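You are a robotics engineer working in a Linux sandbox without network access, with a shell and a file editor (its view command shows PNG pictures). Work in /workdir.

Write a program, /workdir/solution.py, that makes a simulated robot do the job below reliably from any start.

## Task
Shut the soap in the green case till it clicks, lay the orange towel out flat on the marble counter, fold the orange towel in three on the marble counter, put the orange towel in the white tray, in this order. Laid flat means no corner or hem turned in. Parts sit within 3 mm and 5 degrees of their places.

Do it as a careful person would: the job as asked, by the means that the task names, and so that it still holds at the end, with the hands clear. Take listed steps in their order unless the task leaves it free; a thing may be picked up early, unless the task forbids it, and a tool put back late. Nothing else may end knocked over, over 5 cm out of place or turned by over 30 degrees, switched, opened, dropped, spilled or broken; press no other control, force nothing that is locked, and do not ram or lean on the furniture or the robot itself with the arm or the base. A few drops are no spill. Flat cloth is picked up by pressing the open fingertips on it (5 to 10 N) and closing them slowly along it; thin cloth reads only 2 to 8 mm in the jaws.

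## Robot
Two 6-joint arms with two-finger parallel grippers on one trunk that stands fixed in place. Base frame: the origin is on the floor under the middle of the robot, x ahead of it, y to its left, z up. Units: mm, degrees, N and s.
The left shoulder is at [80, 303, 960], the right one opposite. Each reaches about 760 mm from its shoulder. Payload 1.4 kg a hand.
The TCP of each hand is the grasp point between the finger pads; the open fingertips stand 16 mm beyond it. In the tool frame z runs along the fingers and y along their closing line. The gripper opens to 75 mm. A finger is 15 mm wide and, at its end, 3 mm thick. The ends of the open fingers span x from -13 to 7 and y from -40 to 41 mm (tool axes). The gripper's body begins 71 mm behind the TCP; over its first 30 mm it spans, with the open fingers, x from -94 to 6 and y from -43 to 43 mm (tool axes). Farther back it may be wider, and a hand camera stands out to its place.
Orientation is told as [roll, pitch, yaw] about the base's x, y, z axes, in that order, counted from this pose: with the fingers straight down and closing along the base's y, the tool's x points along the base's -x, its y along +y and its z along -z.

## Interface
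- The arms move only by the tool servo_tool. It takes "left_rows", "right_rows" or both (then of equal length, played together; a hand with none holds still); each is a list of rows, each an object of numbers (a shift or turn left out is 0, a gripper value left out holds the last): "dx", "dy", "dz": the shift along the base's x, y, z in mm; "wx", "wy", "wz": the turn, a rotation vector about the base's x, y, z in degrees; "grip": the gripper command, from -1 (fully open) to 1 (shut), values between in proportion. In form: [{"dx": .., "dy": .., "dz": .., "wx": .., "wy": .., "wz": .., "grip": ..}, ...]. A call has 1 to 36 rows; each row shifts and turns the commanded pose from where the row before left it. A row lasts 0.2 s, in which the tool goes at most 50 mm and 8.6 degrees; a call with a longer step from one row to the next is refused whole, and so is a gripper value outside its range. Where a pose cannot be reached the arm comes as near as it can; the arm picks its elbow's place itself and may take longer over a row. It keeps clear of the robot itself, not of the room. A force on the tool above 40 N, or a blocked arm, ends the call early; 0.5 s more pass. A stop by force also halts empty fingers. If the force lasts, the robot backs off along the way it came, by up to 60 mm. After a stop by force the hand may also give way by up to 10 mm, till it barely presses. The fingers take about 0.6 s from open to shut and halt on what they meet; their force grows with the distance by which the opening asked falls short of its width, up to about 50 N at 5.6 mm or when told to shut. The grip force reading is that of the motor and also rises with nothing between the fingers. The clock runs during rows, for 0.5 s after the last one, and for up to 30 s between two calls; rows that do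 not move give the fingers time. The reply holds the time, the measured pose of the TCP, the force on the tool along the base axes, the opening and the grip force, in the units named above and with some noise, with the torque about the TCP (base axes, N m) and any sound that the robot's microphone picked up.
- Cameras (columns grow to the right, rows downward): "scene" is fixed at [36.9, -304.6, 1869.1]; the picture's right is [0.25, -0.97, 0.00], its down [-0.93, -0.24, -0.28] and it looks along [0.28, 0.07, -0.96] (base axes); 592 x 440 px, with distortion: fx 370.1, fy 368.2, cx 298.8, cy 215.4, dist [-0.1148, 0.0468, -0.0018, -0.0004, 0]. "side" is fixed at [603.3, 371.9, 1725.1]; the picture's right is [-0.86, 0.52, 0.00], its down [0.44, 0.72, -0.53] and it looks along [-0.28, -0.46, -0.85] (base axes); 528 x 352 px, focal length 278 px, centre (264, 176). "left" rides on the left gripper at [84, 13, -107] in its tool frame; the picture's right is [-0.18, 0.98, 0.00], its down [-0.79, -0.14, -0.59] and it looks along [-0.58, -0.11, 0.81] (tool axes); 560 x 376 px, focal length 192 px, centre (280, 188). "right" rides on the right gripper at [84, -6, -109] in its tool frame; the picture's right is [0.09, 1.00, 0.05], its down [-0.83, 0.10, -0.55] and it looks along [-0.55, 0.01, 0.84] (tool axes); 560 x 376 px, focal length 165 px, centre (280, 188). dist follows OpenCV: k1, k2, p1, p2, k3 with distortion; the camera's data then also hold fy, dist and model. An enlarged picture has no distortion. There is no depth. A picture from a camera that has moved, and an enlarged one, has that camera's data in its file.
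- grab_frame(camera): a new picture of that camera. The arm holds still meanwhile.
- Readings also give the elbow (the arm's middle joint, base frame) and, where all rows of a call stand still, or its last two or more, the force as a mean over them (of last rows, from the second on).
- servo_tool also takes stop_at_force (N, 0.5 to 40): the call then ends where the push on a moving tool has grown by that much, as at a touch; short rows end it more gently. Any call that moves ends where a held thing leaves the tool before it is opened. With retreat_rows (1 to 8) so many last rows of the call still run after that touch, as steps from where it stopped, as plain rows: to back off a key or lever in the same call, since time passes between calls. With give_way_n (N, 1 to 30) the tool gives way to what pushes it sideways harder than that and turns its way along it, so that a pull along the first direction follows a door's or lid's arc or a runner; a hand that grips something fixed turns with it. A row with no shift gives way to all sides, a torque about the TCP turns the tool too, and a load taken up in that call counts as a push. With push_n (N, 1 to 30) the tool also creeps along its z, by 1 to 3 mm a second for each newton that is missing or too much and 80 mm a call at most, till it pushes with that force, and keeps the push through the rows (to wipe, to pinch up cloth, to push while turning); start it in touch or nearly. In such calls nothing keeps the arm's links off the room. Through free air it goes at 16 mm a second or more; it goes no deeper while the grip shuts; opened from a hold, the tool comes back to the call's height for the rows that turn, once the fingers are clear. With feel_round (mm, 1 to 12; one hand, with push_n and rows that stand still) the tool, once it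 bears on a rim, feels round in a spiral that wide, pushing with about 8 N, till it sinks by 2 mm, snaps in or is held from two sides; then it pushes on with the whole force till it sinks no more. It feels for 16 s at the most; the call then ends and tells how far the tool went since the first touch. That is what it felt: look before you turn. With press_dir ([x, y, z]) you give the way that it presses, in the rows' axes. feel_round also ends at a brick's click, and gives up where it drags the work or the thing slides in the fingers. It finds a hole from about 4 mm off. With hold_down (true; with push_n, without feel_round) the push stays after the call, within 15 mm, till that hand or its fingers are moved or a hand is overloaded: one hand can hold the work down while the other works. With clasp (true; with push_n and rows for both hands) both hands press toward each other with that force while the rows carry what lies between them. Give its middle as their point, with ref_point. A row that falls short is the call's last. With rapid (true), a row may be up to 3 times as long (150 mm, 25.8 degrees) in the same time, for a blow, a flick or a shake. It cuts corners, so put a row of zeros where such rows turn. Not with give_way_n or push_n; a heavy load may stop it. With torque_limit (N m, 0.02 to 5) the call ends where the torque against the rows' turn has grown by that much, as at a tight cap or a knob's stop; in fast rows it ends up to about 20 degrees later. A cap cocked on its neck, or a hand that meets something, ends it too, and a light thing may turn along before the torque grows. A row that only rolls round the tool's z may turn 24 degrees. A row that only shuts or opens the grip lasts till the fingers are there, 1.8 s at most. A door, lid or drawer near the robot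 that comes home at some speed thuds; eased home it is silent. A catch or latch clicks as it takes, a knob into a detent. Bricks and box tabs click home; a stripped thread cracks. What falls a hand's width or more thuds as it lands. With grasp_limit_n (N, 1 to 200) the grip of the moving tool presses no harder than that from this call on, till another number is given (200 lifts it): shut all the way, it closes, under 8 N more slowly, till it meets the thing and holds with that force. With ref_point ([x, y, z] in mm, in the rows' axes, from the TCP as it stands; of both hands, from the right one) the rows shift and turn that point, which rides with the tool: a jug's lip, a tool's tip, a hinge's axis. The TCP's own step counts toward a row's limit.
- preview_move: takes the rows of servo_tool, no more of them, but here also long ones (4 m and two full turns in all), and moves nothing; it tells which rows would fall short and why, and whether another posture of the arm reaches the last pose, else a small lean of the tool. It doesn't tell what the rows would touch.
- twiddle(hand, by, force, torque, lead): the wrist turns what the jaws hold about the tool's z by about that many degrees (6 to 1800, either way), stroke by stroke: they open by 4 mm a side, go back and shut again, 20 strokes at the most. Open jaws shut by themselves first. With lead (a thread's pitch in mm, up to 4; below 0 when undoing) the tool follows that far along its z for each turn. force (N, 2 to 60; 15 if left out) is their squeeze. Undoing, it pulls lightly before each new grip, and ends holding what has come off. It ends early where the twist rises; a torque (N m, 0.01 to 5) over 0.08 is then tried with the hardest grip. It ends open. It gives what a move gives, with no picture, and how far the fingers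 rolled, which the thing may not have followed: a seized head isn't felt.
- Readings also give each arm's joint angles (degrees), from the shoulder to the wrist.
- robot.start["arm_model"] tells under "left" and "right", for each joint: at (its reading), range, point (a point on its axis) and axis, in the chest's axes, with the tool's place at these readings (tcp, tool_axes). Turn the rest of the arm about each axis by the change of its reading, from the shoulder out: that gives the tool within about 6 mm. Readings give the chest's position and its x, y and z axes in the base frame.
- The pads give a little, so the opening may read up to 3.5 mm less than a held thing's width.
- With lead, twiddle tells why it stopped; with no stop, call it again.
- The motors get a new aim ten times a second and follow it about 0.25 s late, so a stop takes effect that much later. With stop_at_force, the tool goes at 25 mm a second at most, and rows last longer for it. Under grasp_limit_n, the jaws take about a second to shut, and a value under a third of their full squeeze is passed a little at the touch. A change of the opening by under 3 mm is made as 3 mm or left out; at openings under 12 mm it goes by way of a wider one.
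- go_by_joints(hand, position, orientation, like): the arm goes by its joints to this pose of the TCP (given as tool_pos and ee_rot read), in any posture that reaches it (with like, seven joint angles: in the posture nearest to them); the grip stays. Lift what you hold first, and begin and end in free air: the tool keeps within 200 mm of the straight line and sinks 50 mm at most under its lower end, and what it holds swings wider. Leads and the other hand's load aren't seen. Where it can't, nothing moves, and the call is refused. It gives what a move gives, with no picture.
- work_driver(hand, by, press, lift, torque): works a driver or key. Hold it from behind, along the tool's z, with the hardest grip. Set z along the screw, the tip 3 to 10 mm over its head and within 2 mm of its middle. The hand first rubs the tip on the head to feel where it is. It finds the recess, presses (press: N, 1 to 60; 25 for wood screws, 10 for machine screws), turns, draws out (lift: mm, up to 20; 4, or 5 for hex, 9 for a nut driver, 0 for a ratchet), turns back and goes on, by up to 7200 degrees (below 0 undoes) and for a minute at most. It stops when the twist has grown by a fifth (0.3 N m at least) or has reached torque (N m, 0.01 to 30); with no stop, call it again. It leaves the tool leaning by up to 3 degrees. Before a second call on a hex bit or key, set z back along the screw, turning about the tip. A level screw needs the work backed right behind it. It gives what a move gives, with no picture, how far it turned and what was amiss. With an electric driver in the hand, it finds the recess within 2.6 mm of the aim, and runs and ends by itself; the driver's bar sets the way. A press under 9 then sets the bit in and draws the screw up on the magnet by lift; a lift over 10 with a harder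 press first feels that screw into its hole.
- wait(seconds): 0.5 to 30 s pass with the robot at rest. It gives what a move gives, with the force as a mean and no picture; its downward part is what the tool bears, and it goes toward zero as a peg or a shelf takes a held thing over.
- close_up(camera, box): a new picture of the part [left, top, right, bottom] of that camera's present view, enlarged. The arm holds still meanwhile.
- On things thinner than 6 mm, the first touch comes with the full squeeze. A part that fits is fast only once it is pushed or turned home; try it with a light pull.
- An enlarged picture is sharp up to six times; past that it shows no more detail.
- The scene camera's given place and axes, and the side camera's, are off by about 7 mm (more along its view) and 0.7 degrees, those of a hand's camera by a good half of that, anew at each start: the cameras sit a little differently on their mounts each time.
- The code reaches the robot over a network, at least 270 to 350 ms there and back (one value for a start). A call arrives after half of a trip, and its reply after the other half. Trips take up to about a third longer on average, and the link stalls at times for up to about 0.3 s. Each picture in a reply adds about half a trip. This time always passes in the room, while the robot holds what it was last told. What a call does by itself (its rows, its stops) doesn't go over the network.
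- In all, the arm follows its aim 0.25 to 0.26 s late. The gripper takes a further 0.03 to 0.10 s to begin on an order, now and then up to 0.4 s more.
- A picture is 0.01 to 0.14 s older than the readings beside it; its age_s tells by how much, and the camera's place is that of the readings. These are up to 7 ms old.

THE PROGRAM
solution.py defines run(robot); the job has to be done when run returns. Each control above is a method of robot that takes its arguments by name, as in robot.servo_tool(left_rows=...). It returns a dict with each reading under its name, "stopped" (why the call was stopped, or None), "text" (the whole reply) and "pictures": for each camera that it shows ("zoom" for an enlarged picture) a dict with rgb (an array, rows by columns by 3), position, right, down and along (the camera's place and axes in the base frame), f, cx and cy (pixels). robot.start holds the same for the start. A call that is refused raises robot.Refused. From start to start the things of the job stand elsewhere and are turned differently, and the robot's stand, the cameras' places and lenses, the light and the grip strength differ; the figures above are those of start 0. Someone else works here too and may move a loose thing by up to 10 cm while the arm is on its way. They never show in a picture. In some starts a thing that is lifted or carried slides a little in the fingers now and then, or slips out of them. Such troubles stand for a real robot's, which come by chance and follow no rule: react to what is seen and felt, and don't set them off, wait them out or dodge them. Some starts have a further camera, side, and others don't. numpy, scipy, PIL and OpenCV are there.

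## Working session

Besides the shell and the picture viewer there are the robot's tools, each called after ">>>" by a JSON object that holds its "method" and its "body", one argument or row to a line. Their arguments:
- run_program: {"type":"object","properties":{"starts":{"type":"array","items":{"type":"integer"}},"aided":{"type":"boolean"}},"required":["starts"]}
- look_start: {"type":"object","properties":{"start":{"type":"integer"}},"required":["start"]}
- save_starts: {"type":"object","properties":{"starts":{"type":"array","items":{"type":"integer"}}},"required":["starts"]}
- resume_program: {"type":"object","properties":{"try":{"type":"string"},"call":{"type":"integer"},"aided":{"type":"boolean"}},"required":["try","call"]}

Start 0 reads:
time_s: 0.0
left_tool_pos: [314.4, 353.1, 987.2]
left_ee_rot: [1.1, 0.9, 0.3]
left_contact_force: [0.8, 0.7, 0.3]
left_torque: [0.03, -0.02, 0.0]
left_gripper_width: 75.0
left_grasp_force: 0.1
left_joint angles: [-9.5, 7.4, 0.0, 95.2, 78.1, 91.2, -9.2]
left_elbow: [113.0, 309.0, 1222.0]
right_tool_pos: [248.0, -305.5, 1031.1]
right_ee_rot: [0.5, -0.7, 0.6]
right_contact_force: [-0.4, 0.0, 0.5]
right_torque: [0.0, 0.02, 0.0]
right_gripper_width: 75.0
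right_grasp_force: 0.2
right_joint angles: [-1.6, -8.3, 0.0, 100.5, 87.1, 89.5, -2.2]
right_elbow: [42.0, -299.0, 1220.8]
chest position: [0.1, -0.1, 959.7]
chest axes: [[1.0, 0.0, 0.0], [0.0, 1.0, 0.0], [0.0, 0.0, 1.0]]
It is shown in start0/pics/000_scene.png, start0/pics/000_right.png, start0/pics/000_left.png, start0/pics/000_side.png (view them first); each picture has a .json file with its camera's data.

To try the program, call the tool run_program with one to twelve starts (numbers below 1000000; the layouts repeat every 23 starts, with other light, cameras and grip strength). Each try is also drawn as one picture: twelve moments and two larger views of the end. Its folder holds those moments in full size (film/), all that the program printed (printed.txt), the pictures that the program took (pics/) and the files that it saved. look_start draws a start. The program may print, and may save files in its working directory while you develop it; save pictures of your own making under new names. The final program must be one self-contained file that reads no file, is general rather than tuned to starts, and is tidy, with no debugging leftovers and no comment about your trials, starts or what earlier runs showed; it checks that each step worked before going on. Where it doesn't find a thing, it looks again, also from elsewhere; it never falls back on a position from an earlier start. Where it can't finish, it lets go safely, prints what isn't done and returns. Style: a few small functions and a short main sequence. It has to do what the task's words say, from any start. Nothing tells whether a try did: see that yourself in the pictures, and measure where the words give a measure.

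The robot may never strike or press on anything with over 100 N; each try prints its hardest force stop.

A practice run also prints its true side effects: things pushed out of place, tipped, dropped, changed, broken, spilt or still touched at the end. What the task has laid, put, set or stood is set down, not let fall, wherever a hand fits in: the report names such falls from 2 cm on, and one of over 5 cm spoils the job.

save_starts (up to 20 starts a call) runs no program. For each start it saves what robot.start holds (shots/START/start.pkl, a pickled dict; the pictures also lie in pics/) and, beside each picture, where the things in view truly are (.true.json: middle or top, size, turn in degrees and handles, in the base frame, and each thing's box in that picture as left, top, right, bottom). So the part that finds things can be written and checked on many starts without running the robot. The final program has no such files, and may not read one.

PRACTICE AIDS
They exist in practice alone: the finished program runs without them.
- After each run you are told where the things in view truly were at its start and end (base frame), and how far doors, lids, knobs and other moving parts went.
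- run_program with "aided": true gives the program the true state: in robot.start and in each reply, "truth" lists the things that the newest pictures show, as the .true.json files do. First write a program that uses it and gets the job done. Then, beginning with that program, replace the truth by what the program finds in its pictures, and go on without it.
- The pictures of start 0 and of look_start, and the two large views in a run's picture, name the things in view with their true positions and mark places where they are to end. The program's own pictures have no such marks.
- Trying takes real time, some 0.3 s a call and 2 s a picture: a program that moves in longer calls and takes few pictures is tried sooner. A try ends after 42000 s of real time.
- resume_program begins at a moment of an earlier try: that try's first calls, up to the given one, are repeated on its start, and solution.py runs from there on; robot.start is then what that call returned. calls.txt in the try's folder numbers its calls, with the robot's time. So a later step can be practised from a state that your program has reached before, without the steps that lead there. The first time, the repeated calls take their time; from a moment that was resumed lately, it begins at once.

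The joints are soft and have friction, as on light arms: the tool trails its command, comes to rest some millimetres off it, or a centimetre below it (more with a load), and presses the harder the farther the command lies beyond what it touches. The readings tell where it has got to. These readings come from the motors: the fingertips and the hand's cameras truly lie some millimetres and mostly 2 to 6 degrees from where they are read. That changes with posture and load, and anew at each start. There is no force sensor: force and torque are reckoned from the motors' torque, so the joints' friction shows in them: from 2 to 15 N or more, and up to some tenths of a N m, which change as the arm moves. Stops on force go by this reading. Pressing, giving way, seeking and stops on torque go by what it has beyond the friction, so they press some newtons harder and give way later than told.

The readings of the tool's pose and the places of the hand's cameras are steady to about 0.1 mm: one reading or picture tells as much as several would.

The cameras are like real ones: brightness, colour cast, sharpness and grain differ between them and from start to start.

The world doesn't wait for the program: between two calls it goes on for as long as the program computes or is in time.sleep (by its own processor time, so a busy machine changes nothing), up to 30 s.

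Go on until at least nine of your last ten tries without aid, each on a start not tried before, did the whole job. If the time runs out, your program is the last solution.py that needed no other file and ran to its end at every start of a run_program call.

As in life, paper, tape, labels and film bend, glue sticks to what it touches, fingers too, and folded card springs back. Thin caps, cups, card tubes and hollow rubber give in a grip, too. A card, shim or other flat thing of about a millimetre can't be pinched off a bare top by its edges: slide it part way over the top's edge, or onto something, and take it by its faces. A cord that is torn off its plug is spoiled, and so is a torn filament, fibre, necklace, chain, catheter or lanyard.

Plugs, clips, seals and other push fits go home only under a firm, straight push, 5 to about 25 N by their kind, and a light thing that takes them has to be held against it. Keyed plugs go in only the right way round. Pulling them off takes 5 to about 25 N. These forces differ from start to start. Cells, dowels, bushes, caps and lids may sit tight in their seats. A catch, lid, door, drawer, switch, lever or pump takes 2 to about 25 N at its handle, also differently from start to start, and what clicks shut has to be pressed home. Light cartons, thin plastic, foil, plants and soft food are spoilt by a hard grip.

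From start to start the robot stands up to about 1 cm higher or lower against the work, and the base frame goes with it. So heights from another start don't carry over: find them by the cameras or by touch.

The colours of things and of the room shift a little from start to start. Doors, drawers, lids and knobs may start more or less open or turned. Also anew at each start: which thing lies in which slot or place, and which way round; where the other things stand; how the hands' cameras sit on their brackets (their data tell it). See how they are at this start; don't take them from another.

```bash
cd /workdir && ls -laR . | head -50 && cat start0/pics/*.json && nproc && free -g && python3 -c "import cv2, scipy, numpy; print(cv2.__version__, scipy.__version__, numpy.__version__)"
```

```text
.:
total 16
drwxr-xr-x  4 agent agent 4096 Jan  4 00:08 .
drwxr-xr-x 22 root  root  4096 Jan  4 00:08 ..
drwxr-xr-x  2 agent agent 4096 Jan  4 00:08 pics
drwxr-xr-x  3 agent agent 4096 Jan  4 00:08 start0

./pics:
total 8
drwxr-xr-x 2 agent agent 4096 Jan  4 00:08 .
drwxr-xr-x 4 agent agent 4096 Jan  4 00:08 ..

./start0:
total 12
drwxr-xr-x 3 agent agent 4096 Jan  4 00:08 .
drwxr-xr-x 4 agent agent 4096 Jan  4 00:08 ..
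drwxr-xr-x 2 agent agent 4096 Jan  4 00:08 pics

./start0/pics:
total 1344
drwxr-xr-x 2 agent agent   4096 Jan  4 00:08 .
drwxr-xr-x 3 agent agent   4096 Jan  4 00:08 ..
-rw-r--r-- 1 agent agent    195 Jan  1  1970 000_left.json
-rw-r--r-- 1 agent agent 319467 Jan  1  1970 000_left.png
-rw-r--r-- 1 agent agent    194 Jan  1  1970 000_right.json
-rw-r--r-- 1 agent agent 268977 Jan  1  1970 000_right.png
-rw-r--r-- 1 agent agent    276 Jan  1  1970 000_scene.json
-rw-r--r-- 1 agent agent 403833 Jan  1  1970 000_scene.png
-rw-r--r-- 1 agent agent    195 Jan  1  1970 000_side.json
-rw-r--r-- 1 agent agent 355248 Jan  1  1970 000_side.png
{"position": [232.1, 362.7, 1097.1], "right": [0.175, 0.9845, 0.0117], "down": [0.8035, -0.1497, 0.5762], "along": [0.569, -0.0915, -0.8173], "f": 191.9, "cx": 280.0, "cy": 188.0, "age_s": 0.018}{"position": [161.7, -311.3, 1137.3], "right": [-0.097, 0.9945, -0.0387], "down": [0.8236, 0.102, 0.5581], "along": [0.559, 0.0223, -0.8289], "f": 164.9, "cx": 280.0, "cy": 188.0, "age_s": 0.03}{"position": [36.9, -304.6, 1869.1], "right": [0.2455, -0.9694, 0.0], "down": [-0.9294, -0.2353, -0.2843], "along": [0.2756, 0.0698, -0.9587], "f": 370.1, "cx": 298.8, "cy": 215.4, "fy": 368.2, "dist": [-0.1148, 0.0468, -0.0018, -0.0004, 0], "model": "radial", "age_s": 0.039}{"position": [603.3, 371.9, 1725.1], "right": [-0.8552, 0.5183, 0.0], "down": [0.4385, 0.7236, -0.533], "along": [-0.2762, -0.4558, -0.8461], "f": 277.7, "cx": 264.0, "cy": 176.0, "age_s": 0.024}2
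               total        used        free      shared  buff/cache   available
Mem:               3           0           3           0           0           3
Swap:              0           0           0
4.12.0 1.16.1 2.3.5
```

View /workdir/start0/pics/000_scene.png

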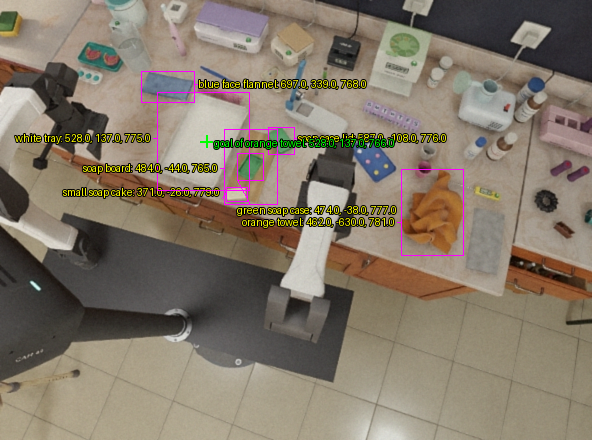

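View /workdir/start0/pics/000_right.png

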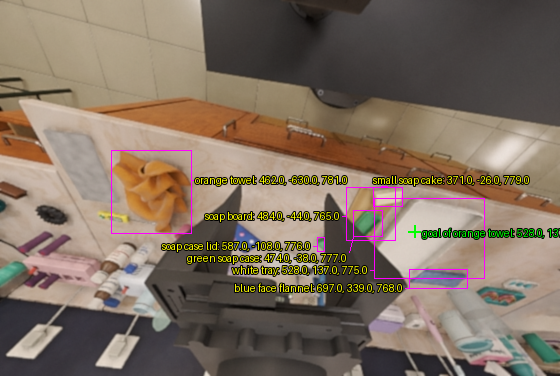

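View /workdir/start0/pics/000_left.png

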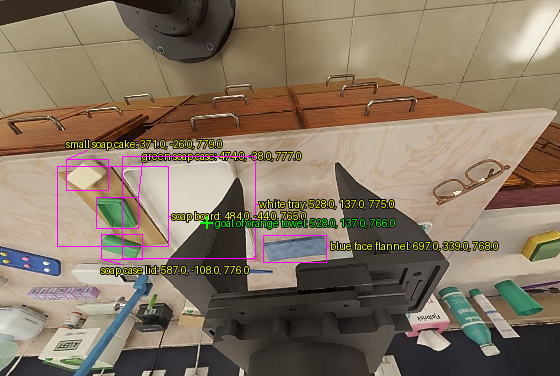

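View /workdir/start0/pics/000_side.png

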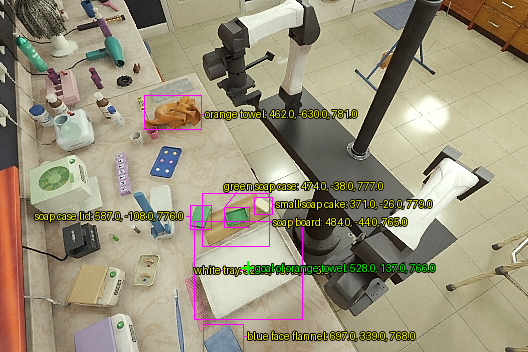

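>>> {"method": "save_starts", "body": {
  "starts": [0,1,2,3,4,5,6,7,8,9,10,11,12,13,14,15,16,17,18,19]
}}

```text
shots/0: start.pkl, pics/000_scene.true.json, pics/000_right.true.json, pics/000_left.true.json, pics/000_side.true.json
shots/1: start.pkl, pics/000_scene.true.json, pics/000_right.true.json, pics/000_left.true.json, pics/000_side.true.json
shots/2: start.pkl, pics/000_scene.true.json, pics/000_right.true.json, pics/000_left.true.json, pics/000_side.true.json
shots/3: start.pkl, pics/000_scene.true.json, pics/000_right.true.json, pics/000_left.true.json, pics/000_side.true.json
shots/4: start.pkl, pics/000_scene.true.json, pics/000_right.true.json, pics/000_left.true.json, pics/000_side.true.json
shots/5: start.pkl, pics/000_scene.true.json, pics/000_right.true.json, pics/000_left.true.json, pics/000_side.true.json
shots/6: start.pkl, pics/000_scene.true.json, pics/000_right.true.json, pics/000_left.true.json, pics/000_side.true.json
shots/7: start.pkl, pics/000_scene.true.json, pics/000_right.true.json, pics/000_left.true.json, pics/000_side.true.json
shots/8: start.pkl, pics/000_scene.true.json, pics/000_right.true.json, pics/000_left.true.json, pics/000_side.true.json
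shots/9: start.pkl, pics/000_scene.true.json, pics/000_right.true.json, pics/000_left.true.json, pics/000_side.true.json
shots/10: start.pkl, pics/000_scene.true.json, pics/000_right.true.json, pics/000_left.true.json, pics/000_side.true.json
shots/11: start.pkl, pics/000_scene.true.json, pics/000_right.true.json, pics/000_left.true.json, pics/000_side.true.json
shots/12: start.pkl, pics/000_scene.true.json, pics/000_right.true.json, pics/000_left.true.json, pics/000_side.true.json
shots/13: start.pkl, pics/000_scene.true.json, pics/000_right.true.json, pics/000_left.true.json, pics/000_side.true.json
shots/14: start.pkl, pics/000_scene.true.json, pics/000_right.true.json, pics/000_left.true.json, pics/000_side.true.json
shots/15: start.pkl, pics/000_scene.true.json, pics/000_right.true.json, pics/000_left.true.json, pics/000_side.true.json
shots/16: start.pkl, pics/000_scene.true.json, pics/000_right.true.json, pics/000_left.true.json, pics/000_side.true.json
shots/17: start.pkl, pics/000_scene.true.json, pics/000_right.true.json, pics/000_left.true.json, pics/000_side.true.json
shots/18: start.pkl, pics/000_scene.true.json, pics/000_right.true.json, pics/000_left.true.json, pics/000_side.true.json
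shots/19: start.pkl, pics/000_scene.true.json, pics/000_right.true.json, pics/000_left.true.json, pics/000_side.true.json
```

```bash
cd /workdir && ls -R shots | head -40
```

```text
shots:
0
1
10
11
12
13
14
15
16
17
18
19
2
3
4
5
6
7
8
9

shots/0:
pics
start.pkl

shots/0/pics:
000_left.json
000_left.png
000_left.true.json
000_right.json
000_right.png
000_right.true.json
000_scene.json
000_scene.png
000_scene.true.json
000_side.json
000_side.png
000_side.true.json
```

>>> {"method": "save_starts", "body": {
  "starts": [20,21,22,23,24,25,26,27,28,29,30,31,32,33,34,35,36,37,38,39]
}}

```text
shots/20: start.pkl, pics/000_scene.true.json, pics/000_right.true.json, pics/000_left.true.json, pics/000_side.true.json
shots/21: start.pkl, pics/000_scene.true.json, pics/000_right.true.json, pics/000_left.true.json, pics/000_side.true.json
shots/22: start.pkl, pics/000_scene.true.json, pics/000_right.true.json, pics/000_left.true.json, pics/000_side.true.json
shots/23: start.pkl, pics/000_scene.true.json, pics/000_right.true.json, pics/000_left.true.json, pics/000_side.true.json
shots/24: start.pkl, pics/000_scene.true.json, pics/000_right.true.json, pics/000_left.true.json, pics/000_side.true.json
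shots/25: start.pkl, pics/000_scene.true.json, pics/000_right.true.json, pics/000_left.true.json, pics/000_side.true.json
shots/26: start.pkl, pics/000_scene.true.json, pics/000_right.true.json, pics/000_left.true.json, pics/000_side.true.json
shots/27: start.pkl, pics/000_scene.true.json, pics/000_right.true.json, pics/000_left.true.json, pics/000_side.true.json
shots/28: start.pkl, pics/000_scene.true.json, pics/000_right.true.json, pics/000_left.true.json, pics/000_side.true.json
shots/29: start.pkl, pics/000_scene.true.json, pics/000_right.true.json, pics/000_left.true.json, pics/000_side.true.json
shots/30: start.pkl, pics/000_scene.true.json, pics/000_right.true.json, pics/000_left.true.json, pics/000_side.true.json
shots/31: start.pkl, pics/000_scene.true.json, pics/000_right.true.json, pics/000_left.true.json, pics/000_side.true.json
shots/32: start.pkl, pics/000_scene.true.json, pics/000_right.true.json, pics/000_left.true.json, pics/000_side.true.json
shots/33: start.pkl, pics/000_scene.true.json, pics/000_right.true.json, pics/000_left.true.json, pics/000_side.true.json
shots/34: start.pkl, pics/000_scene.true.json, pics/000_right.true.json, pics/000_left.true.json, pics/000_side.true.json
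shots/35: start.pkl, pics/000_scene.true.json, pics/000_right.true.json, pics/000_left.true.json, pics/000_side.true.json
shots/36: start.pkl, pics/000_scene.true.json, pics/000_right.true.json, pics/000_left.true.json, pics/000_side.true.json
shots/37: start.pkl, pics/000_scene.true.json, pics/000_right.true.json, pics/000_left.true.json, pics/000_side.true.json
shots/38: start.pkl, pics/000_scene.true.json, pics/000_right.true.json, pics/000_left.true.json, pics/000_side.true.json
shots/39: start.pkl, pics/000_scene.true.json, pics/000_right.true.json, pics/000_left.true.json, pics/000_side.true.json
```

```bash
cd /workdir && cat shots/0/pics/000_scene.true.json; echo; python3 -c "
import pickle
d=pickle.load(open('shots/0/start.pkl','rb'))
for k,v in d.items():
    if k=='pictures':
        for c,p in v.items():
            print(c,{a:(b.shape if a=='rgb' else b) for a,b in p.items()})
    else: print(k,repr(v))
"
```

```text
{"time_s": 0.0, "things": [{"name": "green soap case", "centre": [474.0, -38.0, 777.0], "size": [56.0, 84.0, 18.0], "yaw": 76.0, "tilt": 0, "foot_top_z": [768.0, 786.0], "box": [237, 153, 263, 180]}, {"name": "small soap cake", "centre": [371.0, -26.0, 779.0], "size": [36.0, 62.0, 22.0], "yaw": 22.0, "tilt": 0, "foot_top_z": [768.0, 790.0], "box": [226, 187, 247, 201]}, {"name": "soap case lid", "centre": [587.0, -108.0, 776.0], "size": [56.0, 84.0, 20.0], "yaw": 137.0, "tilt": 6, "foot_top_z": [762.0, 790.0], "box": [268, 127, 294, 154]}, {"name": "orange towel", "centre": [462.0, -630.0, 781.0], "corners": [[386.0, -553.0, 772.0], [351.0, -697.0, 767.0], [614.0, -659.0, 783.0], [623.0, -632.0, 770.0]], "top_z": 817.0, "own_corners": [[427.0, -539.0, 765.0], [540.0, -635.0, 765.0], [623.0, -632.0, 770.0], [351.0, -697.0, 767.0]], "lies_open":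 0.33, "box": [401, 169, 463, 255]}, {"name": "marble counter", "top": [494.0, -35.0, 762.0], "size": [1320.0, 314.0], "yaw": -94.0}, {"name": "white tray", "top": [528.0, 137.0, 766.0], "size": [296.0, 196.0], "yaw": -4.0}, {"name": "white tray", "centre": [528.0, 137.0, 775.0], "size": [305.0, 205.0, 25.0], "yaw": -4.0, "tilt": 0, "foot_top_z": [762.0, 787.0], "box": [157, 92, 249, 190]}, {"name": "soap board", "centre": [484.0, -44.0, 765.0], "size": [240.0, 110.0, 6.0], "yaw": -3.0, "tilt": 0, "foot_top_z": [762.0, 768.0], "box": [224, 129, 277, 204]}, {"name": "blue face flannel", "centre": [697.0, 339.0, 768.0], "corners": [[742.0, 426.0, 765.0], [658.0, 422.0, 765.0], [661.0, 253.0, 765.0], [744.0, 256.0, 766.0]], "top_z": 773.0, "own_corners": [[661.0, 253.0, 765.0], [661.0, 255.0, 771.0], [661.0, 422.0, 771.0], [658.0, 422.0, 765.0]], "lies_open": 0.56, "box": [141, 71, 194, 102]}]}
stopped None
text 'time_s: 0.0\nleft_tool_pos: [314.4, 353.1, 987.2]\nleft_ee_rot: [1.1, 0.9, 0.3]\nleft_contact_force: [0.8, 0.7, 0.3]\nleft_torque: [0.03, -0.02, 0.0]\nleft_gripper_width: 75.0\nleft_grasp_force: 0.1\nleft_joint angles: [-9.5, 7.4, 0.0, 95.2, 78.1, 91.2, -9.2]\nleft_elbow: [113.0, 309.0, 1222.0]\nright_tool_pos: [248.0, -305.5, 1031.1]\nright_ee_rot: [0.5, -0.7, 0.6]\nright_contact_force: [-0.4, 0.0, 0.5]\nright_torque: [0.0, 0.02, 0.0]\nright_gripper_width: 75.0\nright_grasp_force: 0.2\nright_joint angles: [-1.6, -8.3, 0.0, 100.5, 87.1, 89.5, -2.2]\nright_elbow: [42.0, -299.0, 1220.8]\nchest position: [0.1, -0.1, 959.7]\nchest axes: [[1.0, 0.0, 0.0], [0.0, 1.0, 0.0], [0.0, 0.0, 1.0]]'
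time_s 0.0
left_tool_pos [314.4, 353.1, 987.2]
left_ee_rot [1.1, 0.9, 0.3]
left_contact_force [0.8, 0.7, 0.3]
left_torque [0.03, -0.02, 0.0]
left_gripper_width 75.0
left_grasp_force 0.1
left_joint angles [-9.5, 7.4, 0.0, 95.2, 78.1, 91.2, -9.2]
left_elbow [113.0, 309.0, 1222.0]
right_tool_pos [248.0, -305.5, 1031.1]
right_ee_rot [0.5, -0.7, 0.6]
right_contact_force [-0.4, 0.0, 0.5]
right_torque [0.0, 0.02, 0.0]
right_gripper_width 75.0
right_grasp_force 0.2
right_joint angles [-1.6, -8.3, 0.0, 100.5, 87.1, 89.5, -2.2]
right_elbow [42.0, -299.0, 1220.8]
chest position [0.1, -0.1, 959.7]
chest axes [[1.0, 0.0, 0.0], [0.0, 1.0, 0.0], [0.0, 0.0, 1.0]]
scene {'position': array([  36.9, -304.6, 1869.1]), 'right': array([ 0.2455, -0.9694,  0.    ]), 'down': array([-0.9294, -0.2353, -0.2843]), 'along': array([ 0.2756,  0.0698, -0.9587]), 'f': 370.1, 'cx': 298.8, 'cy': 215.4, 'fy': 368.2, 'dist': array([-0.1148,  0.0468, -0.0018, -0.0004,  0.    ]), 'model': 'radial', 'age_s': 0.039, 'rgb': (440, 592, 3)}
right {'position': array([ 161.7, -311.3, 1137.3]), 'right': array([-0.097 ,  0.9945, -0.0387]), 'down': array([0.8236, 0.102 , 0.5581]), 'along': array([ 0.559 ,  0.0223, -0.8289]), 'f': 164.9, 'cx': 280.0, 'cy': 188.0, 'age_s': 0.03, 'rgb': (376, 560, 3)}
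left {'position': array([ 232.1,  362.7, 1097.1]), 'right': array([0.175 , 0.9845, 0.0117]), 'down': array([ 0.8035, -0.1497,  0.5762]), 'along': array([ 0.569 , -0.0915, -0.8173]), 'f': 191.9, 'cx': 280.0, 'cy': 188.0, 'age_s': 0.018, 'rgb': (376, 560, 3)}
side {'position': array([ 603.3,  371.9, 1725.1]), 'right': array([-0.8552,  0.5183,  0.    ]), 'down': array([ 0.4385,  0.7236, -0.533 ]), 'along': array([-0.2762, -0.4558, -0.8461]), 'f': 277.7, 'cx': 264.0, 'cy': 176.0, 'age_s': 0.024, 'rgb': (352, 528, 3)}
arm_model {'left': {'at': [-9.47, 7.36, 0.0, 95.24, 78.11, 91.2, -9.16], 'range': [[-148.0, 173.0], [-88.0, 118.0], [0.0, 0.0], [2.0, 175.0], [-88.0, 88.0], [2.0, 178.0], [-118.0, 118.0]], 'point': [[60.0, 300.0, -40.9], [79.7, 303.3, 0.0], [79.7, 303.3, 0.0], [113.1, 308.8, 261.8], [361.8, 350.3, 266.9], [399.9, 356.7, 192.4], [360.4, 350.9, 157.6]], 'axis': [[0.0, 0.0, -1.0], [-0.1645, 0.9864, 0.0], [0.0, 0.0, 0.0], [-0.1645, 0.9864, 0.0], [-0.1645, 0.9864, 0.0], [0.9863, 0.1645, -0.0124], [0.0156, -0.0186, 0.9997]], 'slides': [False, False, False, False, False, False, False], 'tcp': [314.3, 353.1, 27.4], 'tool_axes': [[-0.9999, -0.0054, 0.0155], [-0.0051, 0.9998, 0.0187], [-0.0156, 0.0186, -0.9997]]}, 'right': {'at': [-1.61, -8.33, 0.0, 100.51, 87.09, 89.52, -2.21], 'range': [[-148.0, 173.0], [-88.0, 118.0], [0.0, 0.0], [2.0, 175.0], [-88.0, 88.0], [2.0, 178.0], [-118.0, 118.0]], 'point': [[60.0, -300.0, -40.9], [80.0, -300.5, 0.0], [80.0, -300.5, 0.0], [41.8, -299.5, 261.2], [288.8, -306.4, 311.8], [329.2, -307.6, 238.4], [290.2, -306.2, 202.6]], 'axis': [[0.0, 0.0, 1.0], [0.0281, 0.9996, 0.0], [0.0, 0.0, 0.0], [0.0281, 0.9996, 0.0], [0.0281, 0.9996, 0.0], [-0.9995, 0.0281, -0.0127], [0.013, 0.0081, -0.9999]], 'slides': [False, False, False, False, False, False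, False], 'tcp': [247.9, -305.6, 71.0], 'tool_axes': [[-0.9999, -0.0104, -0.0131], [-0.0105, 0.9999, 0.0079], [0.013, 0.0081, -0.9999]]}}
```

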